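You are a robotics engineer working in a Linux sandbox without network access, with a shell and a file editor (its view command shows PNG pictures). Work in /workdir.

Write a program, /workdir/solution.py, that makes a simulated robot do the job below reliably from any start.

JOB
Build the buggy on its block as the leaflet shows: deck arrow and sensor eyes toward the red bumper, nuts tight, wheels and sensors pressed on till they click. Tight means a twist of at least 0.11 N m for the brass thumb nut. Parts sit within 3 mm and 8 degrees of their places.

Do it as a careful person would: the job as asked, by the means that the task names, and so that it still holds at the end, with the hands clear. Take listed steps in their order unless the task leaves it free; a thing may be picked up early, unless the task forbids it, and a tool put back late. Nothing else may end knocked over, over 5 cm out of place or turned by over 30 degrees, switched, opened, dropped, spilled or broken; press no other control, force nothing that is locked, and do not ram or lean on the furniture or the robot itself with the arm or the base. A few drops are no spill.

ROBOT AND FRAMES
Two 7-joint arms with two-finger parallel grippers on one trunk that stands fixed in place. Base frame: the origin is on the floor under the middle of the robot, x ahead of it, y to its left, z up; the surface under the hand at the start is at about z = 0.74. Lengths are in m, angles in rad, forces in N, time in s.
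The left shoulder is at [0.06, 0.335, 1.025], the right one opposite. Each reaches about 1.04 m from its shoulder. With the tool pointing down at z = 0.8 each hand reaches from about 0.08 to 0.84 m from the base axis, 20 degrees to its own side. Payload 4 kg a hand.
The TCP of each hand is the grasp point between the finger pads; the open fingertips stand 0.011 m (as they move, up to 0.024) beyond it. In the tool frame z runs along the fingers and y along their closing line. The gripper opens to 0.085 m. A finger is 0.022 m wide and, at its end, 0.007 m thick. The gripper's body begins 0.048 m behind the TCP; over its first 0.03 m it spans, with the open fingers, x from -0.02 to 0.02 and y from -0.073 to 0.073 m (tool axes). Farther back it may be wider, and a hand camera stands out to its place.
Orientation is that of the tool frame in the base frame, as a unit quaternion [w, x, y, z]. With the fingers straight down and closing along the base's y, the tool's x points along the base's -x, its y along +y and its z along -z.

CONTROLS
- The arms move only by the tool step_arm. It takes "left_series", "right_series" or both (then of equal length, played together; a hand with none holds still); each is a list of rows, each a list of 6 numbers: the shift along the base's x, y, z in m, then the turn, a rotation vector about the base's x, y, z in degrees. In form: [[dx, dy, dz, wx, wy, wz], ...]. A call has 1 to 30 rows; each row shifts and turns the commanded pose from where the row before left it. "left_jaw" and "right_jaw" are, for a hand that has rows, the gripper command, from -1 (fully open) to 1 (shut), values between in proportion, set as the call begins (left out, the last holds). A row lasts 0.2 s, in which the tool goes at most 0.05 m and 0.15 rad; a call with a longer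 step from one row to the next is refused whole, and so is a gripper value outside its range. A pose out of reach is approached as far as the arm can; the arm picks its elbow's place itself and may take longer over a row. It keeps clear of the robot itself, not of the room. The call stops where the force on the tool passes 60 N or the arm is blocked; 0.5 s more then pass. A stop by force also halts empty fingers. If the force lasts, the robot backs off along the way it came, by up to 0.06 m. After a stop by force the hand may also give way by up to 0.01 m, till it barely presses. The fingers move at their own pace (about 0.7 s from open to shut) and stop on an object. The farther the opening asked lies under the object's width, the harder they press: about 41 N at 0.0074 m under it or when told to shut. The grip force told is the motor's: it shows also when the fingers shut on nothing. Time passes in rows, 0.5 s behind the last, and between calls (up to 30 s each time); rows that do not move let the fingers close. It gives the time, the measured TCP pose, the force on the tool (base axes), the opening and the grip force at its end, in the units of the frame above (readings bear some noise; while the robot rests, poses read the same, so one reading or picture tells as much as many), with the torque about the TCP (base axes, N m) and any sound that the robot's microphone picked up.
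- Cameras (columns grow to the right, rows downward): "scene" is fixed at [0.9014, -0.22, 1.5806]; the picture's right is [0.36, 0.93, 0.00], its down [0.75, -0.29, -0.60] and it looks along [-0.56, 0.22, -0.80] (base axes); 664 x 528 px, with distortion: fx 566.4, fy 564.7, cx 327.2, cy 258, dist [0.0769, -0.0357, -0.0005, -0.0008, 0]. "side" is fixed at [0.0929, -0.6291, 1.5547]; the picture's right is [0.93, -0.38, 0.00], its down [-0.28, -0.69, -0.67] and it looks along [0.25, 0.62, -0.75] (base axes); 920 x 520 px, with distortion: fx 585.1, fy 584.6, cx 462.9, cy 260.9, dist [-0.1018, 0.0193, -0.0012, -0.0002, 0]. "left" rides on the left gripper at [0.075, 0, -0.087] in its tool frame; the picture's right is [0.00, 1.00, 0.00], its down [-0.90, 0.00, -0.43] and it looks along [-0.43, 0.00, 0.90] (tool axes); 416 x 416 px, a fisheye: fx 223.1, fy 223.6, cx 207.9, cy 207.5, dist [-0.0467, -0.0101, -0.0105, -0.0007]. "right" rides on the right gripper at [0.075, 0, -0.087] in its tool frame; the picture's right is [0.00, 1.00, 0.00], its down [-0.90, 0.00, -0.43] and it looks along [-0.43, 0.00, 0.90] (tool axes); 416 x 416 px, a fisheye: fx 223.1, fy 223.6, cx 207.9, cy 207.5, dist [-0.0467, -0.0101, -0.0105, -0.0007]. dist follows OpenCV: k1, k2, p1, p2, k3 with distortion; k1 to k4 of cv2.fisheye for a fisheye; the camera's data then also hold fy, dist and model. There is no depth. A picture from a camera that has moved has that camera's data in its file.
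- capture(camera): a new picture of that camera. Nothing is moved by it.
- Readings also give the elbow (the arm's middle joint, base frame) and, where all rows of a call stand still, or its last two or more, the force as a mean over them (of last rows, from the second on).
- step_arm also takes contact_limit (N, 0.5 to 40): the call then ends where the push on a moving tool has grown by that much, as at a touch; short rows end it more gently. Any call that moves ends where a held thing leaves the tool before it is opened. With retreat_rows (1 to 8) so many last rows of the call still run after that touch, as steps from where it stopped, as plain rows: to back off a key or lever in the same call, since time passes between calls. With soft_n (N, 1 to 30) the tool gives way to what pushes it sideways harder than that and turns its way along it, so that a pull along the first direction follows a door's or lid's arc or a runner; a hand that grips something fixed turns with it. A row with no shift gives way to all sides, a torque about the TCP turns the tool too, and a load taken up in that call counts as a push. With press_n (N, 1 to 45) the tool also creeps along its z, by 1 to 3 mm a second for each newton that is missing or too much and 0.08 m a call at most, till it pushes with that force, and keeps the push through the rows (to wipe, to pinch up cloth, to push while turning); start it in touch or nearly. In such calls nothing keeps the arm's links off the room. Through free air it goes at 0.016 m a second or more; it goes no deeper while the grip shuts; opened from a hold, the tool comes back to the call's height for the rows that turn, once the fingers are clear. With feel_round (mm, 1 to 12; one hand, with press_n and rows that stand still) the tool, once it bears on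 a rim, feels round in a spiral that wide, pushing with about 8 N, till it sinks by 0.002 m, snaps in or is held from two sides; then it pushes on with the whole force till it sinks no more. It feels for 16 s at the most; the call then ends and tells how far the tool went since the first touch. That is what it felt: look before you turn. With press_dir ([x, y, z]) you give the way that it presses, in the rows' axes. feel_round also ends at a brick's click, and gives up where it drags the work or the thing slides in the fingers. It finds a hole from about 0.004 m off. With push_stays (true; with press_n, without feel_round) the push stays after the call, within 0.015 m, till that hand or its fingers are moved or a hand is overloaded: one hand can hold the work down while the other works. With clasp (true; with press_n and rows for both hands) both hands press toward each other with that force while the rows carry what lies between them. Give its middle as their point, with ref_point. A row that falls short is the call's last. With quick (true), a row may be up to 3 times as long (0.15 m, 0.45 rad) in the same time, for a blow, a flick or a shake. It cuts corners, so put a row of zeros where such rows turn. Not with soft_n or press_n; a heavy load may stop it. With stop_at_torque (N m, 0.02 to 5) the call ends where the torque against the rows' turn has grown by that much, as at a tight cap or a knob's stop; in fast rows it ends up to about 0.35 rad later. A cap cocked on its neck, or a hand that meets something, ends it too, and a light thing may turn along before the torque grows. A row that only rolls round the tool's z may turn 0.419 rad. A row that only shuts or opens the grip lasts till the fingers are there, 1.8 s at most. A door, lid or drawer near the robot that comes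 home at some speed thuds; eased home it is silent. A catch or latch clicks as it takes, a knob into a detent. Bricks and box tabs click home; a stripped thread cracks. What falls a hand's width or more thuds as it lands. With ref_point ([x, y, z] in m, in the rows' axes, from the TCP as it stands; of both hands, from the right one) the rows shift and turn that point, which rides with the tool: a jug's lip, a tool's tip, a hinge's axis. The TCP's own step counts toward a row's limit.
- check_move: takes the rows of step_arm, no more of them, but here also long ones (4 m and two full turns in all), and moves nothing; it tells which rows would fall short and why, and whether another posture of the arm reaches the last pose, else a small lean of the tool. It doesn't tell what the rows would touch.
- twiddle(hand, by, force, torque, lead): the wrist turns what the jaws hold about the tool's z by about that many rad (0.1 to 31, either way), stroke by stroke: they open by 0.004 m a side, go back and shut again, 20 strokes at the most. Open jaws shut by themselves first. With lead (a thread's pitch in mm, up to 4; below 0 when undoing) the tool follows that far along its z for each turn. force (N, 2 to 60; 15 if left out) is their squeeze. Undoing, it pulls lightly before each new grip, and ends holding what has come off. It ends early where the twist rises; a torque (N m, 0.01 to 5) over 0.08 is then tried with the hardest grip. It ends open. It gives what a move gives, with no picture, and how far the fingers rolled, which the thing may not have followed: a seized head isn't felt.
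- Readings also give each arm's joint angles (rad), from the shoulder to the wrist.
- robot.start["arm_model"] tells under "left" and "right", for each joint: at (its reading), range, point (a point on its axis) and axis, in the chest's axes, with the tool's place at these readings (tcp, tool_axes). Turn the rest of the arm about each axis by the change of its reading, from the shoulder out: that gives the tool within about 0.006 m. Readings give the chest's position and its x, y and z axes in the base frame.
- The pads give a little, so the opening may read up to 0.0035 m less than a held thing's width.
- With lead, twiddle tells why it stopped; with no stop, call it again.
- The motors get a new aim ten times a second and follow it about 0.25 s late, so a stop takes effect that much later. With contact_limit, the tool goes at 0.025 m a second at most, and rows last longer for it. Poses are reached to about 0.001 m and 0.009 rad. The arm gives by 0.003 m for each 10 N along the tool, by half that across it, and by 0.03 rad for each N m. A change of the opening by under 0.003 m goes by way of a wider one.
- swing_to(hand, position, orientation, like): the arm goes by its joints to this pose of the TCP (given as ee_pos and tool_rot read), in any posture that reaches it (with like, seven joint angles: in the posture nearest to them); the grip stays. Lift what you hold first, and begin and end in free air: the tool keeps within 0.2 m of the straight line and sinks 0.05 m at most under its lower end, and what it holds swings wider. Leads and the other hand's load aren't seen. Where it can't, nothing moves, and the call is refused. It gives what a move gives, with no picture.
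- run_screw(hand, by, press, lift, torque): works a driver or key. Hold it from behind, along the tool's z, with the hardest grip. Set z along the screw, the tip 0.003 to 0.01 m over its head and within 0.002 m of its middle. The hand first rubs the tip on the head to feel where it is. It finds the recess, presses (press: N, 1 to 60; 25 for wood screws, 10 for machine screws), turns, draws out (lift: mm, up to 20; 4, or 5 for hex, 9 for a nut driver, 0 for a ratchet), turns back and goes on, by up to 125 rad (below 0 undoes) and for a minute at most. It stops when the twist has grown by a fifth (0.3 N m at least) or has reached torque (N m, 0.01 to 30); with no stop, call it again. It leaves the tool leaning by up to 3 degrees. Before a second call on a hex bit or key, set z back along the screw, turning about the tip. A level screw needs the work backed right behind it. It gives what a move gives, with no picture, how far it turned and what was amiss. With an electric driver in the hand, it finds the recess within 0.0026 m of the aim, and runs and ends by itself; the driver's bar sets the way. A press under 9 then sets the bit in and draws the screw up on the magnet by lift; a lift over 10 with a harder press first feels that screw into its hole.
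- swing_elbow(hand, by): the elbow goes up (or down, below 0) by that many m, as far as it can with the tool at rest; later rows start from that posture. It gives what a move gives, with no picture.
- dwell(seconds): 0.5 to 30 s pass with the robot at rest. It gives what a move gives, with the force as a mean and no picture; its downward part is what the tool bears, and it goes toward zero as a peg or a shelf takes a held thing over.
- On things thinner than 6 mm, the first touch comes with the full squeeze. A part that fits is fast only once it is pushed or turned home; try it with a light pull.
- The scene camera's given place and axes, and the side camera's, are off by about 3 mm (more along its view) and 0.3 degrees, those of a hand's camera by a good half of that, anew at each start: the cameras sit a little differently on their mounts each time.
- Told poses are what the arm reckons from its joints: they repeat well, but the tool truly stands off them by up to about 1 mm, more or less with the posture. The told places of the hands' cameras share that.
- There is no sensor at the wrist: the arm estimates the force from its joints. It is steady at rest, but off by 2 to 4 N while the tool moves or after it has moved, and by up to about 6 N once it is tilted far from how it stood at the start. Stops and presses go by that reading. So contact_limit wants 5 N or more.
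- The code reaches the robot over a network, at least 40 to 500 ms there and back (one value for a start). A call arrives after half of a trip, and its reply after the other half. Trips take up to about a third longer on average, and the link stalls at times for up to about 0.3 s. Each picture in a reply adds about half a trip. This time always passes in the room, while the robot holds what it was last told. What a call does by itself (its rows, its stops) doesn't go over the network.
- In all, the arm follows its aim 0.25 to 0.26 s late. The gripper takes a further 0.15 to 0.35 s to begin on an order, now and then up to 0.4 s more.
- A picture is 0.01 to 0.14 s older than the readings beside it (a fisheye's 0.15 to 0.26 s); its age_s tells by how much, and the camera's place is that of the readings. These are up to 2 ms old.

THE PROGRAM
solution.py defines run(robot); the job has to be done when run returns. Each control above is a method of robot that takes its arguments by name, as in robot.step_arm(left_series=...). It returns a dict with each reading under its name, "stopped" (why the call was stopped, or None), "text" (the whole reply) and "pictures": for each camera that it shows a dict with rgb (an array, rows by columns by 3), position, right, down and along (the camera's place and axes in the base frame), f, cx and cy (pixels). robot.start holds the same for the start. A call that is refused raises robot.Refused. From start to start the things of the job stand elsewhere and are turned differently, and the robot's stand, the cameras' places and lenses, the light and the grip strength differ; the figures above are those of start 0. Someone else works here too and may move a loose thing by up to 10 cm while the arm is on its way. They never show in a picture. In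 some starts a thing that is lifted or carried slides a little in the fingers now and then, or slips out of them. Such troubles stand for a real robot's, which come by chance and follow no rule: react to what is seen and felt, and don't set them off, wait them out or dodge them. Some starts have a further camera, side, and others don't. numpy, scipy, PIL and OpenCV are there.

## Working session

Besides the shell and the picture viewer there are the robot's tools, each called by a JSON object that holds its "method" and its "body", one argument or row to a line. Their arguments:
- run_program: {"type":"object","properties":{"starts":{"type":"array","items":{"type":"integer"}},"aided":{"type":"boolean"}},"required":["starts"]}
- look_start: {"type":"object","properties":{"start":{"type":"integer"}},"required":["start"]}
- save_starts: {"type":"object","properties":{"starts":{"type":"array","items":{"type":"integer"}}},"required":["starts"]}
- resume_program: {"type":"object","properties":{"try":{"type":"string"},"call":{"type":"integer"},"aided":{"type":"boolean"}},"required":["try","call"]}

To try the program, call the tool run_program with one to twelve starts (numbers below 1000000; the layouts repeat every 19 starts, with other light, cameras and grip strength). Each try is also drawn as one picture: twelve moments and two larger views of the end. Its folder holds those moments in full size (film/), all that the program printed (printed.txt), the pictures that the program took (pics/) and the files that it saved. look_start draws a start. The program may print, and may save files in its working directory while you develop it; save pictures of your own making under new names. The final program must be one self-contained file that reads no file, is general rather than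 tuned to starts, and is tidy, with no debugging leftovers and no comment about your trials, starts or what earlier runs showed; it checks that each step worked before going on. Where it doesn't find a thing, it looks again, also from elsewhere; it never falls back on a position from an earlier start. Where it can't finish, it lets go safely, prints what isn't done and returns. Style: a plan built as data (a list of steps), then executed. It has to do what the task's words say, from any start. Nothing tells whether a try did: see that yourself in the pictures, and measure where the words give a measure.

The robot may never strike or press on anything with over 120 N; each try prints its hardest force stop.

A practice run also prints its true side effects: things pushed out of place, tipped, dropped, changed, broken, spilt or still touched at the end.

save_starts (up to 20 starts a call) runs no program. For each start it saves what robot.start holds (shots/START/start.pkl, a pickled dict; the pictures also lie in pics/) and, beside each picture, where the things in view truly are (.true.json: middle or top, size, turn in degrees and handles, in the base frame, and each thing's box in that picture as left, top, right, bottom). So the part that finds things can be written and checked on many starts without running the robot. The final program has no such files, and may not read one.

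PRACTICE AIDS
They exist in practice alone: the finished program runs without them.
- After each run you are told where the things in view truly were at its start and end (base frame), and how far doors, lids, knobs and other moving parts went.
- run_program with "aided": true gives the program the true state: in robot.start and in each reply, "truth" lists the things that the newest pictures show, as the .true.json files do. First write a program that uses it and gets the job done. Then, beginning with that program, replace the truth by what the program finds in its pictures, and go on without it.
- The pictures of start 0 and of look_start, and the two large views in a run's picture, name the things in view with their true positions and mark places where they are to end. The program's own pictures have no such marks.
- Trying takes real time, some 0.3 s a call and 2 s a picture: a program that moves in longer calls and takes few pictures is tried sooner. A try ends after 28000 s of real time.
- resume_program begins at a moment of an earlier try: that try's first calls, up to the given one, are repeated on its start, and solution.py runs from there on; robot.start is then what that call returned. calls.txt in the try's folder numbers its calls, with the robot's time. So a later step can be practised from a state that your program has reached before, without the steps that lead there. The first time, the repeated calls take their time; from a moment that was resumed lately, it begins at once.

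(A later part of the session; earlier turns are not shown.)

```bash
cd /workdir; cat src/40_bench.py src/45_steps.py
```

```text
# ---------------------------------------------------------------- what lies where

TABLE_HEIGHT = 0.74
# How far a fit may move a part from its guess: in mm along x, y and z, and in degrees about them.
LYING, LEANING, FREE = (3, 3, 0.05, 0.05, 0.05, 8), (3, 3, 0.5, 2, 2, 8), (4, 4, 4, 12, 12, 12)
PLAIN, FOUND = 0.62, 0.52     # the ratings from which a part counts as seen from afar, and from close by
ALIKE = [NEUTRAL, ("blue", "navy"), ("yellow", "brass", "wood"), ("red", "pink")]


@dataclass(eq=False)
class Part:
    kind: Kind
    frame: np.ndarray

    @property
    def solids(self):
        return placed(self.kind.solids, self.frame)

    @property
    def middle(self):
        return carry(self.frame, self.kind.middle)


def nearest_views(views, point, count):
    """The views that show a point best: from near, and not at the rim of the picture."""
    def poorness(view):
        return np.linalg.norm(point - view.eye) * (1 + ramp(angle_between(point - view.eye, view.frame[:3, 2]), 38, 52))

    return sorted((view for view in views if view.shows(point[None])[0]), key=poorness)[:count]


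def level_grid(low, high, step, height):
    xs, ys = np.meshgrid(np.arange(low[0], high[0], step), np.arange(low[1], high[1], step), indexing="ij")
    return np.stack([xs, ys, np.full(xs.shape, height)], -1)


def evidence(views, colours, points, known=()):
    """How much each point of a grid has these colours, over the views in which nothing known accounts for that."""
    flat = points.reshape(-1, 3)
    alike = set(colours).union(*(group for group in ALIKE if set(group) & set(colours)))
    misleading = [solid.grown(3 * MM) for solid in known if solid.colour in alike]
    total, weights = np.zeros(len(flat)), np.full(len(flat), 1 / 0.45 ** 3)
    for view in views:
        ranges = np.linalg.norm(flat - view.eye, axis=1)
        seen = np.flatnonzero(ranges < 2 * (view.eye[2] - flat[:, 2]))
        seen = seen[view.behind(known).shows(flat[seen])]
        seen = seen[first_hit(misleading, view.eye, unit(flat[seen] - view.eye))[1] < 0]
        total[seen] += sample(view.likeness(colours), view.project(points)).ravel()[seen] / ranges[seen] ** 3
        weights[seen] += 1 / ranges[seen] ** 3
    return (total / weights).reshape(points.shape[:2]).astype(np.float32)


def right_way_round(kind, frame, views):
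    """The frame or its flipped twin, whichever has the part's mark where the views show it."""
    if frame is None or kind.mark is None:
        return frame
    return max((frame, frame @ kind.flip), key=lambda twin: round(marking(views, kind.solids, kind.mark, twin) / 4))


def find_chassis(views):
    """The frame of the chassis, with x toward its red bumper; None if the views don't show it."""
    points = level_grid((0.15, -0.6), (0.85, 0.6), 5 * MM, TABLE_HEIGHT + 35 * MM)
    blue = cv2.GaussianBlur(evidence(views, ("blue",), points), (0, 0), 7)
    point = points[np.unravel_index(blue.argmax(), blue.shape)]
    views, plate = nearest_views(views, point, 2), CHASSIS[:1]
    rough, _ = max((slide(views, plate, "blue", pose(point, turn(Z, yaw)), 42, 6) for yaw in range(0, 180, 5)),
                   key=lambda pair: pair[1])
    rough = slide(views, plate, "blue", rough, 6, 2)[0]
    ends = [fit(views, CHASSIS, "blue", rough @ pose(rotation=turn(Z, yaw)), (5, 5, 0.05, 0.05, 0.05, 3), 2).frame
            for yaw in (0, 180)]
    best = max(ends, key=lambda frame: cover(views, CHASSIS[1:2], ("red",), frame))
    return best if cover(views, CHASSIS, ("blue",), best) > 0.55 and cover(views, CHASSIS[1:2], ("red",), best) > 0.05 else None


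class Bench:
    """The mat, the leaflet, the buggy so far and the loose parts."""

    def __init__(self, chassis):
        self.chassis = chassis
        self.mat = chassis @ inverse(BLOCK)
        self.leaflet = []
        self.mounted = {}       # for each step its part, with its frame in that of the chassis
        self.loose = []

    @property
    def table_height(self):
        return self.mat[2, 3] - 8 * MM

    def floors(self):
        return placed(MAT, self.mat) + [Solid(pose((0.5, 0, self.table_height - 0.05)), np.array([1, 1, 0.05]), False)]

    def mat_rim(self):
        points = carry(self.mat, MAT[0].edges(Z, 3 * MM)[0])
        return points[points[:, 2] > self.mat[2, 3] - 0.1 * MM] - MM * Z

    def buggy(self, without=None):
        """Its solids in the frame of the chassis."""
        return CHASSIS + [solid for part in self.mounted.values() if part is not without for solid in part.solids]

    def solids(self, *without):
        loose = [solid for part in self.loose if part not in without for solid in part.solids]
        return placed(HOLDERS, self.mat) + self.leaflet + placed(self.buggy(*without[:1]), self.chassis) + loose

    def seat(self, step):
        """Where a step's part belongs, given how the part that carries it sits."""
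        if step.on is None:
            return self.chassis @ step.seat
        return self.chassis @ self.mounted[step.on].frame @ inverse(step.on.seat) @ step.seat

    def way(self, step):
        return self.chassis[:3, :3] @ step.way

    def ground(self, points):
        """The height of the mat, the table, the deck's rails or the buggy's top plate under each point."""
        plates = [CHASSIS[0]] + [part.solids[0] for part in self.mounted.values() if part.kind.name == "deck"]
        eye, flat = np.array([0.5, 0, 100.0]), points.reshape(-1, 3)
        rays = unit(flat - eye)
        depth = first_hit(placed(plates, self.chassis) + placed(RAILS, self.mat) + self.floors(), eye, rays)[0]
        return (eye[2] + depth * rays[:, 2]).reshape(points.shape[:-1])

    def lying(self, kind, point, rotation):
        """The frame of a part that lies flat, turned like this, on what is under it at the point."""
        frame = pose(point - rotation @ kind.middle, rotation)
        skin = carry(frame, kind.skin)
        return shifted(frame, Z * (self.ground(point + 0.6 * (skin[::7] - point)).max() - skin[:, 2].min()))

    def bridging(self, kind, point, rotation):
        """Its frames, one for each near edge of the mat, if it has tipped over that edge onto the table."""
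        frames, local = [], carry(inverse(self.mat), point)
        for axis in (0, 1):
            if -0.3 * kind.size < abs(local[axis]) - MAT[0].half[axis] < kind.size:
                edge, options = np.cross(Z, self.mat[:3, axis] * np.sign(local[axis])), []
                for tilt in range(6, 37, 3):
                    frame = pose(point - turn(edge, tilt) @ rotation @ kind.middle, turn(edge, tilt) @ rotation)
                    skin = carry(frame, kind.skin)
                    options.append(shifted(frame, Z * (self.ground(skin) - skin[:, 2]).max()))
                frames.append(min(options, key=lambda frame: carry(frame, kind.middle)[2]))
        return frames

    def sightings(self, kind, views, known):
        """Spots with the colour of a kind and about its size, the likeliest first."""
        step = max(2 * MM, kind.size / 12)
        eyes = np.array([view.eye for view in views])
        points = level_grid(eyes.min(0) - 0.25, eyes.max(0) + 0.25, step, self.table_height)
        points[..., 2] = self.ground(points) + min(0.4 * kind.size, 25 * MM) + 18 * MM * (kind.name == "scanner")
        found = evidence(views, kind.colours[:1], points, known)
        inner, outer = (cv2.GaussianBlur(found, (0, 0), share * kind.size / step) for share in (0.4, 1.0))
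        table = evidence(views, ("wood", "green", "blue", "orange"), points)
        merit = (inner - outer) * ramp(cv2.GaussianBlur(table, (0, 0), 1.5 * kind.size / step), 0.15, 0.3)
        peaks = np.argwhere((merit == cv2.dilate(merit, np.ones((7, 7)))) & (merit > 0.08))
        return [points[i, j] for i, j in sorted(peaks, key=lambda peak: -merit[tuple(peak)])]

    def refit(self, kind, frame, views, spread, reach, axes=np.eye(3)):
        """Fits a part near a frame, and rates the fit by its edges and its colours from 0 to about 1."""
        result = fit(views, kind.solids, kind.colours, frame, spread, reach, axes)
        suits = cover(views, kind.solids, kind.colours, result.frame) if result.support else 0
        return result.frame, np.sqrt(max(suits, 0) * result.support / 0.7)

    def identify(self, kind, point, views):
        """The frame in which a part best explains what the views show near a point, and its rating."""
        best, step = (None, 0.0), max(1.5, kind.size / MM / 10)
        for rank, rest in enumerate(kind.rests):
            on_end = kind.is_round and abs(rest[2, 2]) > 0.999
            yaws = [0] if on_end else range(0, 360 if len(kind.turns) in (1, len(ROUND)) else 180, 15)
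            guesses = [self.lying(kind, point, self.mat[:3, :3] @ turn(Z, yaw) @ rest) for yaw in yaws]
            slid = [slide(views, kind.solids, kind.colours, guess, 6 * step, step) for guess in guesses]
            for guess, _ in sorted(slid, key=lambda pair: -pair[1])[:2]:
                middle, rotation = carry(guess, kind.middle), guess[:3, :3]
                poses = [(self.lying(kind, middle, rotation), LYING, 0)]
                poses += [(frame, LEANING, 0.04) for frame in self.bridging(kind, middle, rotation)]
                for frame, spread, doubt in poses:
                    frame = slide(views, kind.solids, kind.colours, frame, 3 * step, step)[0]
                    frame, rating = self.refit(kind, frame, views, spread, 4)
                    best = max(best, (frame, rating - doubt - 0.08 * (rank >= kind.usual)), key=lambda pair: pair[1])
            if best[1] > 0.7 and rank + 1 >= kind.usual:
                break
        return right_way_round(kind, best[0], views), best[1]

    def scrutinise(self, kind, point, views):
        """Like identify, but for close views from several sides, which also tell of a part that lies askew."""
        frame, rating = self.identify(kind, point, views)
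        if frame is None:
            return frame, rating
        best, middle = (frame, rating + 0.06), carry(frame, kind.middle)
        for tilt, axis in [(0, X)] + [(tilt, axis) for tilt in (25, -25, 45, -45) for axis in frame[:3, :3].T if abs(axis[2]) < 0.8]:
            if tilt and best[1] > 0.75:
                break
            start = pose(middle, turn(axis, tilt)) @ shifted(frame, -middle)
            for plane in ((X, Y), (X, Z), (Y, Z)):
                start = slide(views, kind.solids, kind.colours, start, 8, 2, plane)[0]
            best = max(best, self.refit(kind, start, views, FREE, 8), key=lambda pair: pair[1])
        return right_way_round(kind, best[0], views), best[1]

    def add(self, kind, frame):
        """Notes a loose part; a round one is taken to be spun so that its y lies level."""
        if kind.is_round:
            axis = frame[:3, 2] * (-1 if len(kind.turns) > len(ROUND) and frame[2, 2] < 0 else 1)
            level = unit(np.cross(Z, axis) if abs(axis[2]) < 0.99 else np.cross(axis, self.mat[:3, 0]))
            frame = pose(frame[:3, 3], np.stack([np.cross(level, axis), level, axis], 1))
        self.loose.append(Part(kind, frame))

    def is_taken(self, point):
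        """Whether a known loose part is there."""
        return any(solid.gap(point[None])[0] < 2 * MM for part in self.loose for solid in part.solids)

    def candidates(self, kind, views, count):
        """Frames with their ratings, the best first, in which the views may show so many more parts of a kind."""
        known, found = self.solids(), []
        hidden = [view.behind(known) for view in views]
        for point in self.sightings(kind, views, known)[:count + 8]:
            close = nearest_views(hidden, point + 3 * MM * Z, 3)
            if close and all(np.linalg.norm(point - carry(frame, kind.middle)) > kind.size for frame, rating in found if rating > 0.4):
                found.append(self.identify(kind, point, close))
            if sum(rating > PLAIN for _, rating in found) >= count:
                break
        return sorted((pair for pair in found if pair[1] > 0.1), key=lambda pair: -pair[1])

    def track(self, views):
        """Updates where the buggy stands, and tells whether the views agree with that."""
        loose = [solid for part in self.loose for solid in part.solids]
        views, buggy, colours = [view.behind(loose) for view in views], self.buggy(), ("blue", "orange")
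        result = fit(views, buggy, colours, self.chassis, (2, 2, 0.05, 0.05, 0.05, 1.5), 4)
        if result.count < 100:
            return True
        if result.support < 0.3:
            start, _ = max((slide(views, buggy, colours, self.chassis @ pose(rotation=turn(Z, yaw)), 30, 3) for yaw in range(-12, 13, 2)),
                           key=lambda pair: pair[1])
            result = max(result, fit(views, buggy, colours, start, (3, 3, 0.05, 0.05, 0.05, 2), 8), key=lambda option: option.support)
        if result.support > 0.2:
            self.chassis = pose((*result.frame[:2, 3], self.chassis[2, 3]), turn(Z, yaw_of(result.frame)))
        return result.support > 0.2

    def in_place(self, step, views):
        """The frame of a step's part on the chassis if the views show it in its seat, or else None."""
        kind, seat, others = KINDS[step.kind], self.seat(step), self.solids(self.mounted.get(step))
        views = [view.behind(others) for view in views]
        frame, rating = self.refit(kind, seat, views, (1.5, 1.5, 0.7, 1, 1, 1.5), 4)
        frame = kind.alike(frame, seat)
        DEBUG("in place? " + step.title, difference(frame, seat), rating)
        if rating > 0.4 and within(frame, seat, 2.2, 1.5 if step.kind == "deck" else 5):
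            return inverse(self.chassis) @ frame
        return None

    def free_spots(self, part, count):
        """Level spots with room for a part and the fingers, away from the buggy, the nearest first."""
        points = level_grid((0.28, -0.5), (0.62, 0.38), 0.02, self.mat[2, 3] + 4 * MM).reshape(-1, 3)
        room = np.min([solid.gap(points) for solid in self.solids(part)], axis=0) - part.kind.size
        to_rim = np.abs((np.abs(carry(inverse(self.mat), points)) - MAT[0].half)[:, :2].max(1)) - part.kind.size
        by_buggy = (np.abs(carry(inverse(self.chassis), points))[:, :2] < np.array([0.12, 0.11]) + part.kind.size).all(1)
        points = points[(room > 22 * MM) & (to_rim > 4 * MM) & ~by_buggy]
        return sorted(points, key=lambda point: np.linalg.norm(point - part.middle))[:3 * count:3]

    def find_leaflet(self, views):
        """Looks for the leaflet beyond the mat; its pictures of parts would mislead, and the hands must miss it."""
        start = self.mat[:3, 3] + [0.26, 0, -8 * MM]
        rough, _ = max((slide(views, LEAFLET, "white", pose(start, turn(Z, yaw)), 300, 20) for yaw in range(-24, 25, 8)),
                       key=lambda pair: pair[1])
        close, merit = max((slide(views, LEAFLET, "white", rough @ pose(rotation=turn(Z, yaw)), 30, 6) for yaw in (-3, 0, 3)),
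                           key=lambda pair: pair[1])
        if merit > 0.4:
            frame = fit(views, LEAFLET, "white", close, (10, 10, 0.5, 0.1, 0.1, 3), 8).frame
            self.leaflet = placed(LEAFLET + LEAFLET_STAND, frame)
        return merit


def DEBUG(*a):
    pass


# ---------------------------------------------------------------- the plan

@dataclass(eq=False)
class Step:
    action: str                 # the method of the builder that does it
    title: str
    kind: str = None
    seat: np.ndarray = None     # where the part belongs, in the frame of the chassis
    depth: float = 0            # how many mm it goes from first meeting its seat till it is home
    way: tuple = (0, 0, -1)     # the way that it goes there
    on: "Step" = None           # the step that brought the part which it sits on, or works on
    covers: list = field(default_factory=list)


CORNERS = [(a, b, f"{end} {side}") for a, end in zip(SIDES, ("front", "rear")) for b, side in zip(SIDES, ("left", "right"))]

LAY_BATTERY = Step("lay", "battery", "battery", pose_mm(0, 0, 9.5), 6)
LAY_MOTORS = [Step("lay", f"{name} motor", "motor", pose_mm(40.45 * a, 40.5 * b, 11, np.diag([a, b, a * b])), 6)
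              for a, b, name in CORNERS]
LAY_SPACERS = [Step("lay", f"{name} spacer", "spacer", pose_mm(86 * a, 36 * b, 11.5), 31.5) for a, b, name in CORNERS]
LAY_DECK = Step("lay", "deck", "deck", pose_mm(0, 0, 27), 8.5)
START_NUTS = [Step("screw_on", f"{name} nut", "nut", pose_mm(86 * a, 36 * b, 32), 4.5) for a, b, name in CORNERS]
CLICK_WHEELS = [Step("click", f"{name} wheel", "wheel", pose_mm(61.55 * a, 68.5 * b, 11, turn(X, 90 * b)), 9.5, (0, -b, 0), motor)
                for (a, b, name), motor in zip(CORNERS, LAY_MOTORS)]
CLICK_SENSORS = [Step("click", "sonar", "sonar", pose_mm(78.3, 0, 34.8), 6.5, on=LAY_DECK),
                 Step("click", "scanner", "scanner", pose_mm(-18, 0, 53), 9, on=LAY_DECK)]

PLAN = [
    Step("prepare", "finding the kit"),
    LAY_BATTERY, *LAY_MOTORS, *LAY_SPACERS,
    Step("check", "check before the deck goes on", covers=[LAY_BATTERY, *LAY_MOTORS, *LAY_SPACERS]),
    LAY_DECK,
    *[step for nut in START_NUTS for step in (nut, Step("tighten", f"tightening the {nut.title}", on=nut))],
    Step("centre", "setting the buggy straight for its wheels"),
    *CLICK_WHEELS,
    Step("centre", "setting the buggy straight on its block"),
    *CLICK_SENSORS,
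    Step("check", "last check", covers=[*START_NUTS, *CLICK_WHEELS, *CLICK_SENSORS]),
]
SEARCH_ORDER = ("deck", "motor", "battery", "wheel", "scanner", "sonar", "nut", "spacer")
```

```bash
cd /workdir; cat src/50_planning.py
```

```text
# ---------------------------------------------------------------- choosing grips and ways

HOVER = 45 * MM
RELEASE = 2.5 * MM      # how far each finger draws back from a part that it lets go
HEADROOM = 50 * MM      # over the table, for a hand that passes where something may have been put
HOLDING_SPOTS = [(-55, 0, 27), *[(x, 35 * b, 27) for x in (-55, 20, 55) for b in SIDES]]


class Room:
    """What a hand must keep clear of, between some places."""

    def __init__(self, bench, solids, *places):
        places = np.array([place[:3, 3] for place in places])
        skins = [solid.skin(max(3 * MM, solid.half.min() / 4)) for solid in solids if solid not in bench.leaflet]
        points = np.vstack(skins + [bench.mat_rim()])
        self.points = points[((points > places.min(0) - 0.3) & (points < places.max(0) + 0.3)).all(1)]
        self.slabs = [floor.grown(-MM) for floor in bench.floors()] + [sheet.grown(12 * MM) for sheet in bench.leaflet]

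    def gap(self, solids, frames):
        """How near a body comes to anything in any of its frames; all beyond 2 cm counts as that much."""
        points, gap = corners(solids), 0.02
        low, high = points.min(0) - gap, points.max(0) + gap
        for frame in frames:
            near = carry(inverse(frame), self.points)
            near = near[((near > low) & (near < high)).all(1)]
            gap = min(gap, *(slab.gap(carry(frame, points)).min() for slab in self.slabs),
                      *(solid.gap(near).min() for solid in solids if len(near)))
            if gap < 0:
                break
        return gap

    def crowding(self, solids, frames):
        gap = self.gap(solids, frames)
        return 10 * ramp(gap, 3 * MM, 0) ** 2 + 50 * (gap < 0)

    def placing_cost(self, width, entry):
        """What it costs a tool pose to bring a part of that width along an entry, let it go and leave."""
        shut, loose = gripper(width), gripper(width + 2 * RELEASE)

        def cost(tool):
            leaving = self.crowding(loose, [tool, backed(tool, 15 * MM), backed(tool, HOVER)])
            return leaving if leaving > 50 else max(leaving, self.crowding(shut, [shifted(tool, -k * entry) for k in (0, 0.5, 1)]))

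        return cost


def cheapest(options, costs, extra, bound):
    """The option with the least cost under a bound; the extra cost is only worked out where it could matter."""
    best = None
    for i in np.argsort(costs):
        if costs[i] >= bound:
            break
        cost = costs[i] + extra(options[i])
        if cost < bound:
            best, bound = options[i], cost
    return best, bound


def spun(kind, frames):
    """All frames that give a part the places and looks of these."""
    return np.concatenate([frame @ np.array([pose(rotation=spin) for spin in kind.turns]) for frame in frames])


@dataclass
class Transfer:
    hand: Hand
    part: Part
    grip: Grip
    margin: float       # between each open finger and the part
    pick: np.ndarray    # poses of the tool
    place: np.ndarray
    cost: float


def plan_transfer(bench, hands, part, goals, entry, grips, bound=25.0, without=None):
    """The easiest hand, grip and poses that take a part to one of the goals, along an entry; None if there is none."""
    others = bench.solids(part, without)
    around, beside = (Room(bench, solids, part.frame) for solids in (others + part.solids, others))
    there = Room(bench, others, *goals)
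    starts, ends, options = spun(part.kind, [part.frame]), spun(part.kind, goals), []
    for hand in hands:
        for grip in grips:
            picks, places = starts @ grip.tool, ends @ grip.tool
            pick_costs, place_costs = hand.strain(picks), hand.strain(places)
            own = grip.cost + 0.5 * hand.parked
            options.append((own + pick_costs.min() + place_costs.min(), own, hand, grip, picks, pick_costs, places, place_costs))

    best = None
    for least, own, hand, grip, picks, pick_costs, places, place_costs in sorted(options, key=lambda option: option[0])[:150]:
        if least >= bound - 0.3:
            break
        place, place_cost = cheapest(places, place_costs, there.placing_cost(grip.width, entry), bound - own - pick_costs.min())
        for margin, haste in ((5 * MM, 0), (3 * MM, 1.5)) if place is not None else ():
            shut, wide = gripper(grip.width), gripper(grip.width + 2 * margin)

            def at_pick(tool):
                cost = beside.crowding(shut, [tool])
                return cost if cost > 50 else max(cost, around.crowding(wide, [tool, backed(tool, 15 * MM), backed(tool, HOVER)]))

            pick, pick_cost = cheapest(picks, pick_costs, at_pick, bound - own - place_cost - haste)
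            if pick is not None:
                bound = own + place_cost + haste + pick_cost
                best = Transfer(hand, part, grip, margin, pick, place, bound)
    return best


def resting_frames(bench, part, rest):
    """The frames in which a part could be laid down one way up, on free spots near it."""
    yaws = [0] if part.kind.is_round and abs(rest[2, 2]) > 0.999 else range(0, 360, 30)
    return [bench.lying(part.kind, spot, bench.mat[:3, :3] @ turn(Z, yaw) @ rest) for spot in bench.free_spots(part, 2) for yaw in yaws]


def plan_set_down(bench, hand, origin):
    """The pose of the tool that lays its load down: where it came from if that will do, or else on a free spot."""
    part = Part(hand.load.kind, hand.tool @ hand.load.frame)
    for goals in ([origin] if origin is not None else [], *(resting_frames(bench, part, rest) for rest in part.kind.rests)):
        if goals:
            tools = spun(part.kind, goals) @ inverse(hand.load.frame)
            tool, _ = cheapest(tools, hand.strain(tools), Room(bench, bench.solids(), *goals).placing_cost(hand.opening, -20 * MM * Z), 45)
            if tool is not None:
                return tool
    raise Trouble(f"there is nowhere to lay the {part.kind.name} down")


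def easiest(hands, tools):
    """The hand and the one of these poses that suit each other best."""
    return min(((hand, tool) for hand in hands for tool in tools), key=lambda pair: pair[0].strain(pair[1]) + 0.5 * pair[0].parked)


def plan_looks(bench, hands, point, count, back):
    """A hand, and its poses for so many slanted views of a point from different sides, about so far back."""
    room, body, best = Room(bench, bench.solids(), pose(point)), gripper(FULL_OPENING), None
    for hand in hands:
        tools = []
        for yaw in range(0, 360, 20):
            options = [backed(pose(point, tool_rotation(yaw) @ turn(Y, lean)), back + more) for lean in (-20, 0, 20) for more in (0, 0.03)]
            tools += [tool for tool in options if hand.strain(tool) < 5 and room.gap(body, [tool]) > 10 * MM
                      and corners(placed(body[:2], tool))[:, 2].min() > bench.table_height + HEADROOM][:1]
        merit = len(tools) - 3 * hand.parked - sum(hand.strain(tool) for tool in tools) / 5
        if tools and (best is None or merit > best[0]):
            best = merit, hand, sorted(tools, key=lambda tool: hand.posture(tool)[2])
    if best is None:
        return None, []
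    _, hand, tools = best
    tools = [tools[round(k * (len(tools) - 1))] for k in (np.linspace(0.1, 0.9, count) if count > 1 else [0.5])]
    return hand, tools if hand.posture(hand.aim)[2] < 0 else tools[::-1]


def clear_way(bench, hand, goal, opening, extra):
    """Waypoints up, across and down to a goal, no higher than the hand and its load need to pass over everything."""
    room, body = Room(bench, bench.solids() + extra, hand.aim, goal), hand.solids() + gripper(opening)[:10]
    lowest = max(hand.aim[2, 3], goal[2, 3])
    if distance(hand.aim, goal) > 0.06:
        hanging = max(end[2, 3] - corners(placed(body, end))[:, 2].min() for end in (hand.aim, goal))
        lowest = max(lowest, bench.table_height + HEADROOM + hanging)
    for level in np.arange(lowest, 1.1, 15 * MM).tolist() + [1.1]:
        up, over = (shifted(end, (level - end[2, 3]) * Z) for end in (hand.aim, goal))
        if room.gap(body, hand.route([(up, 1), (over, 25 * MM)])[1:]) > 12 * MM:
            break
    return [up, over, goal]


def plan_hold(bench, hand, worker, work):
    """The pose in which a hand's shut fingers bear on the deck, near the other hand's work but well clear of it."""
    body, tools = gripper(0), []
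    for point in carry(bench.chassis, np.array(HOLDING_SPOTS) * MM):
        for yaw in range(0, 360, 45):
            for lean in (20, 32):
                for toward in (-35, 0, 35):
                    tool = backed(pose(point, tool_rotation(yaw, -hand.side * lean * turn(Z, toward)[:, 0])), fingertip(0))
                    tools.append(shifted(tool, Z * (point[2] - corners(placed(body[:2], tool))[:, 2].min())))
    tools = np.array(tools)
    wrists = tools[:, :3, 3] - WRIST_TO_TCP * tools[:, :3, 2]
    apart = hand.side * (wrists[:, 1] - backed(work[0], WRIST_TO_TCP)[1, 3])
    lever = np.abs((tools[:, :3, 3] - work[0][:3, 3]) @ bench.chassis[:3, 0])
    room = Room(bench, bench.solids(), bench.chassis)
    busy = Room(bench, [solid.grown(10 * MM) for tool in work for solid in placed(worker.solids(), tool)], bench.chassis)

    def crowding(tool):
        cost = 20 * ramp(busy.gap(body, [tool, backed(tool, HOVER)]), 20 * MM, 0) ** 2
        return cost if cost >= 20 else cost + room.crowding(body, [shifted(tool, 4 * MM * Z)])

    tool, _ = cheapest(tools, hand.strain(tools) + 10 * ramp(apart, 0.25, 0.1) + lever / 0.05, crowding, 20)
    if tool is None:
        raise Trouble("no hand can hold the buggy down")
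    return tool
```

```bash
cd /workdir; sed -n 1,250p src/60_builder.py
```

```text
# ---------------------------------------------------------------- getting about and finding things

PARKING = {"left": pose((0.42, 0.42, 1.06), tool_rotation(180)), "right": pose((0.42, -0.54, 1.06), tool_rotation(180))}


class Scout:
    """Moves the hands through free air, and looks with them."""

    def __init__(self, robot):
        self.hands = [Hand(robot, name) for name in ("right", "left")]
        self.bench = None
        self.surveys = 0

    def other(self, hand):
        return self.hands[hand is self.hands[0]]

    def other_solids(self, hand):
        other = self.other(hand)
        return [] if other.parked else placed(other.solids(), other.tool)

    def travel(self, hand, goal, opening=None, rest=0):
        goals = clear_way(self.bench, hand, goal, opening or hand.opening, self.other_solids(hand)) if self.bench else [goal]
        if not hand.can_follow(*goals):
            hand.refused.append(goal)
            raise Trouble(f"the {hand.name} arm can't get there")
        if not hand.move(*[(goal, FAST) for goal in goals], opening=opening, rest=rest):
            hand.refused.append(goal)
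            raise Trouble(f"the {hand.name} arm didn't get there: {hand.reading['stopped'] or 'it fell short'}")

    def park(self, hand):
        if not hand.parked:
            goal = PARKING[hand.name]
            arrived = hand.move((shifted(hand.aim, Z * max(0, 0.96 - hand.aim[2, 3])), FAST), (goal, FAST))
            if not arrived or np.abs(hand.joints - ELBOW_UP).max() > 0.8:
                hand.unfold(goal)
            hand.parked = True

    def look(self, hand):
        return hand.look(self.other_solids(hand))

    def looks(self, hand, goals):
        """Views from those of the poses that the hand gets to."""
        views = []
        for goal in goals:
            self.park(self.other(hand))
            try:
                self.travel(hand, goal, FULL_OPENING, rest=2)
            except Trouble:
                continue
            views.append(self.look(hand))
        return views

    def look_at(self, point, count, back=0.05, hands=None):
        return self.looks(*plan_looks(self.bench, hands or self.hands, point, count, back))

    def find_bench(self):
        """Finds the chassis, and learns from it how each camera sits."""
        views, chassis = [], None
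        for hand, y in zip(self.hands * 2, (-0.07, 0.1, -0.3, 0.3)):
            views += self.looks(hand, [pose((0.48, y, 1.06), tool_rotation(180))])
            chassis = find_chassis(views) if views else None
            if chassis is not None:
                break
        else:
            raise Trouble("the chassis is nowhere to be seen")
        self.bench, views, offsets = Bench(chassis), [], []
        for hand in self.hands:
            offsets.append(difference(self.calibrate(hand), chassis))
            views += self.survey(hand)
        self.bench = Bench(nudged(chassis, np.mean(offsets, 0) * [1, 1, 0.5, 0, 0, 1]))
        self.bench.find_leaflet(views)
        return views

    def calibrate(self, hand):
        """Looks at the chassis from all round; sets the camera's mount and colour balance, and gives the chassis."""
        chassis, frames = self.bench.chassis, []
        rotations = [tool_rotation(yaw - 30 * hand.side, (lean, 0, 0)) for yaw, lean in ((80, 0), (130, 25), (180, 0), (230, -25), (280, 0))]
        views = self.looks(hand, [pose(chassis[:3, 3] - rotation @ [0.055, 0, 0.085], rotation) for rotation in rotations])
        if len(views) < 3:
            raise Trouble(f"the {hand.name} hand doesn't get round the chassis")
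        balances = [balance for balance in (view.mat_balance() for view in views) if balance is not None]
        if balances:
            hand.balance = np.median(balances, 0)
        for view in views:
            view.balance = hand.balance
            start = slide([view], CHASSIS, "blue", chassis, 8, 2)[0]
            frames.append(fit([view], CHASSIS, "blue", start, (4, 4, 4, 0.5, 0.5, 2), 6).frame)
        chassis, hand.mount = fit_mount(views, frames)
        return chassis

    def survey(self, hand):
        """Views of a hand's half of the bench; each survey takes them from other places."""
        middle, round_ = self.bench.mat[:3, 3], self.surveys // 2 % 3
        self.surveys += 1
        near, far = np.array([-0.09, 0.12]) + (0, -0.05, 0.04)[round_]
        rows = np.array([0.06, 0.25, 0.42]) + (0, -0.04, 0.07)[round_]
        spots = zip((near, far, far, near, near, far), np.repeat(rows, 2))
        rotation = tool_rotation(180 - (90, 0, 45)[round_] * hand.side)
        return self.looks(hand, [pose((max(middle[0] + x, 0.35), middle[1] + hand.side * y, 0.93), rotation) for x, y in spots])

    def collect(self, views, missing):
        """Notes the missing parts that the views show; what isn't plain from them gets a closer look."""
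        bench, doubtful = self.bench, []
        for kind in (KINDS[name] for name in SEARCH_ORDER if missing(name)):
            for frame, rating in bench.candidates(kind, views, missing(kind.name))[:missing(kind.name) + 3]:
                DEBUG(kind.name, frame, rating)
                if missing(kind.name) and rating > PLAIN and kind.lies_flat(frame) and (kind.is_round or not kind.mark):
                    bench.add(kind, frame)
                else:
                    doubtful.append((rating, kind, carry(frame, kind.middle)))
        for _, kind, point in sorted(doubtful, key=lambda entry: -entry[0]):
            if missing(kind.name) and not bench.is_taken(point):
                known = bench.solids()
                close = [view.behind(known) for view in self.look_at(point, 3)]
                frame, rating = bench.scrutinise(kind, point, close) if close else (None, 0)
                DEBUG("close " + kind.name, frame, rating)
                if rating > FOUND:
                    bench.add(kind, frame)


# ---------------------------------------------------------------- handling parts

# Where to try, one after the other, if a part doesn't go into its seat.
PECKS = [np.zeros(2)] + [radius * MM * turn(Z, 720 * k / count)[:2, 0] for radius, count in ((0.9, 5), (1.8, 9)) for k in range(count)]


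class Handler(Scout):
    """Picks parts up, and lays them down or puts them into their seats."""

    origin = None       # where the part in the hand lay, if it can go back there

    def pick(self, transfer):
        hand, part, grip, bench = transfer.hand, transfer.part, transfer.grip, self.bench
        kind, planned = part.kind, part.frame
        self.park(self.other(hand))
        self.travel(hand, backed(transfer.pick, HOVER), grip.width + 2 * transfer.margin, rest=2)
        bench.loose.remove(part)
        views = [self.look(hand).behind(bench.solids())]
        starts = planned, slide(views, kind.solids, kind.colours, planned, 6, 1)[0]
        frame, rating = max((bench.refit(kind, start, views, LYING, 4) for start in starts), key=lambda pair: pair[1])
        frame = kind.alike(frame, planned)
        DEBUG("hover " + kind.name, frame, rating)
        if rating < 0.35 or not within(frame, planned, 4, 10):
            raise Lost(f"the {kind.name} isn't where it was", part.middle)
        tool = frame @ inverse(planned) @ transfer.pick
        hand.move((backed(tool, 30 * MM), SLOW))
        blocked = hand.touch(tool, 4 * MM, 8)
        if not blocked:
            hand.set_opening(0)
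        if blocked or not -5 * MM < hand.opening - grip.width < 2 * MM:
            hand.refused.append(tool)
            hand.set_opening(grip.width + 2 * transfer.margin)
            hand.move((backed(tool, HOVER), SLOW))
            raise Lost(f"the fingers didn't get hold of the {kind.name}", part.middle)
        meant = inverse(grip.tool)
        off = difference(kind.alike(inverse(hand.tool) @ frame, meant), meant)
        hand.load, hand.load_width = Part(kind, nudged(meant, off * [1, 0, 1, 0, 1, 0])), hand.opening
        self.origin = frame if kind.lies_flat(frame) and bench.ground(part.middle) < bench.chassis[2, 3] - 5 * MM else None
        hand.shift(20 * MM * Z, SLOW)

    def let_go(self, hand):
        hand.load = None
        hand.set_opening(hand.opening + 2 * MM + 2 * RELEASE)
        hand.move((backed(hand.aim, HOVER), SLOW), rest=2)

    def set_down(self, hand, tool):
        self.travel(hand, shifted(tool, 20 * MM * Z), rest=1)
        hand.touch(shifted(tool, -3 * MM * Z), limit=5)
        self.bench.add(hand.load.kind, shifted(hand.tool, Z * (tool[2, 3] - hand.tool[2, 3])) @ hand.load.frame)
        self.let_go(hand)

    def move_aside(self, part, goal_rotation):
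        """Lays a part on a free spot, as nearly the way up that it is wanted as the hands can; tells whether it did."""
        for rest in sorted(part.kind.rests, key=lambda rest: round(part.kind.slant(rest, goal_rotation) / 30)):
            goals = resting_frames(self.bench, part, rest)
            transfer = goals and plan_transfer(self.bench, self.hands, part, goals, -20 * MM * Z, part.kind.grips)
            if transfer:
                self.pick(transfer)
                self.set_down(transfer.hand, transfer.place)
                return True
        return False

    def choose(self, step, without=None):
        """The easiest transfer to a step's seat, of a part that lies flat."""
        kind, seat, best = KINDS[step.kind], self.bench.seat(step), None
        grips = [grip for grip in kind.grips if step.action != "screw_on" or np.allclose(grip.tool[:2, 2:], 0, atol=1e-4)]

        # A wheel is for the hand on its side, as the other one has to hold the buggy down.
        hands = [hand for hand in self.hands if step.kind != "wheel" or hand.side * (seat - self.bench.chassis)[1, 3] > 0]

        def effort(part):
            off = difference(kind.alike(seat, part.frame), part.frame)
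            return np.linalg.norm(off[:3]) + np.linalg.norm(off[3:]) / 5

        for part in sorted((part for part in self.bench.loose if part.kind is kind and part is not without), key=effort):
            if kind.lies_flat(part.frame) and not (best and best.cost < 5):
                entry = self.bench.way(step) * (step.depth + 10) * MM
                best = plan_transfer(self.bench, hands, part, [seat], entry, grips, best.cost if best else 25, without) or best
        return best

    def make_ready(self, step):
        """Moves what is in the way, or lays the part down better, till there is a transfer for a step."""
        bench, kind, seat = self.bench, KINDS[step.kind], self.bench.seat(step)
        path = np.vstack([carry(shifted(seat, -bench.way(step) * back * MM), kind.skin) for back in (0, step.depth + 16)])
        for _ in range(5):
            nuisances = [part for part in bench.loose if min(solid.gap(path).min() for solid in part.solids) < 3 * MM]
            transfer = None if nuisances else self.choose(step)
            if transfer:
                return transfer
            own = [part for part in bench.loose if part.kind is kind]
            places = np.array([seat[:3, 3]] + [part.middle for part in own])
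            if not nuisances and any(kind.lies_flat(part.frame) for part in own):
                nuisances = [part for part in bench.loose if np.linalg.norm(places - part.middle, axis=1).min() < 0.08 and self.choose(step, part)]
            if not (any(self.move_aside(part, part.frame[:3, :3]) for part in nuisances) or any(self.move_aside(part, seat[:3, :3]) for part in own)):
                break
        raise Trouble(f"no hand can bring a {kind.name} to its place")

    def take_aim(self, hand):
        """Looks at the buggy past the load, and at whether the load has slid in the fingers."""
        bench, kind, view = self.bench, hand.load.kind, self.look(hand)
        expected = hand.tool @ hand.load.frame
        if not bench.track([view.behind(placed(kind.solids, expected))]):
            raise Trouble("the buggy isn't where it was")
        views, axes = [view.behind(bench.solids())], hand.tool[:3, :3]
        stayed = fit(views, kind.solids, kind.colours, expected, (0.5, 0.3, 0.5, 0.3, 1, 0.3), 2, axes)
        start = slide(views, kind.solids, kind.colours, expected, 10, 1, (axes[:, 0], axes[:, 2]))[0]
        slid = max((fit(views, kind.solids, kind.colours, frame, (3, 0.3, 3, 0.3, 8, 0.3), 6, axes) for frame in (expected, start)),
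                   key=lambda result: result.support)
        DEBUG("load", difference(inverse(hand.tool) @ kind.alike(slid.frame, expected), hand.load.frame), stayed.support, slid.support)
        if slid.support > max(0.25, 1.3 * stayed.support) and not within(kind.alike(slid.frame, expected), expected, 1.5, 4):
            hand.load.frame = inverse(hand.tool) @ kind.alike(slid.frame, expected)

    def home(self, hand, step):
        """The pose of the tool that has its load in its seat."""
        return hand.load.kind.alike(self.bench.seat(step), hand.tool @ hand.load.frame) @ inverse(hand.load.frame)

    def shortfall(self, hand, step):
        """By how many mm the load is short of its seat."""
        return (self.home(hand, step) - hand.tool)[:3, 3] @ self.bench.way(step) / MM

    def insert(self, hand, step, is_in, pecks=PECKS):
        """Feels for the seat till is_in is content, given the shortfall."""
        way, start = self.bench.way(step), hand.aim
        for offsets in (pecks[:1], pecks):
            self.take_aim(hand)
            home = self.home(hand, step)
            hand.move((shifted(home, -way * (step.depth + 7) * MM), 5 * MM))
            for offset in offsets:
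                goal = shifted(home, swing(Z, way)[:, :2] @ offset)
                hand.move((shifted(goal, -way * (step.depth + 3) * MM), 5 * MM))
```

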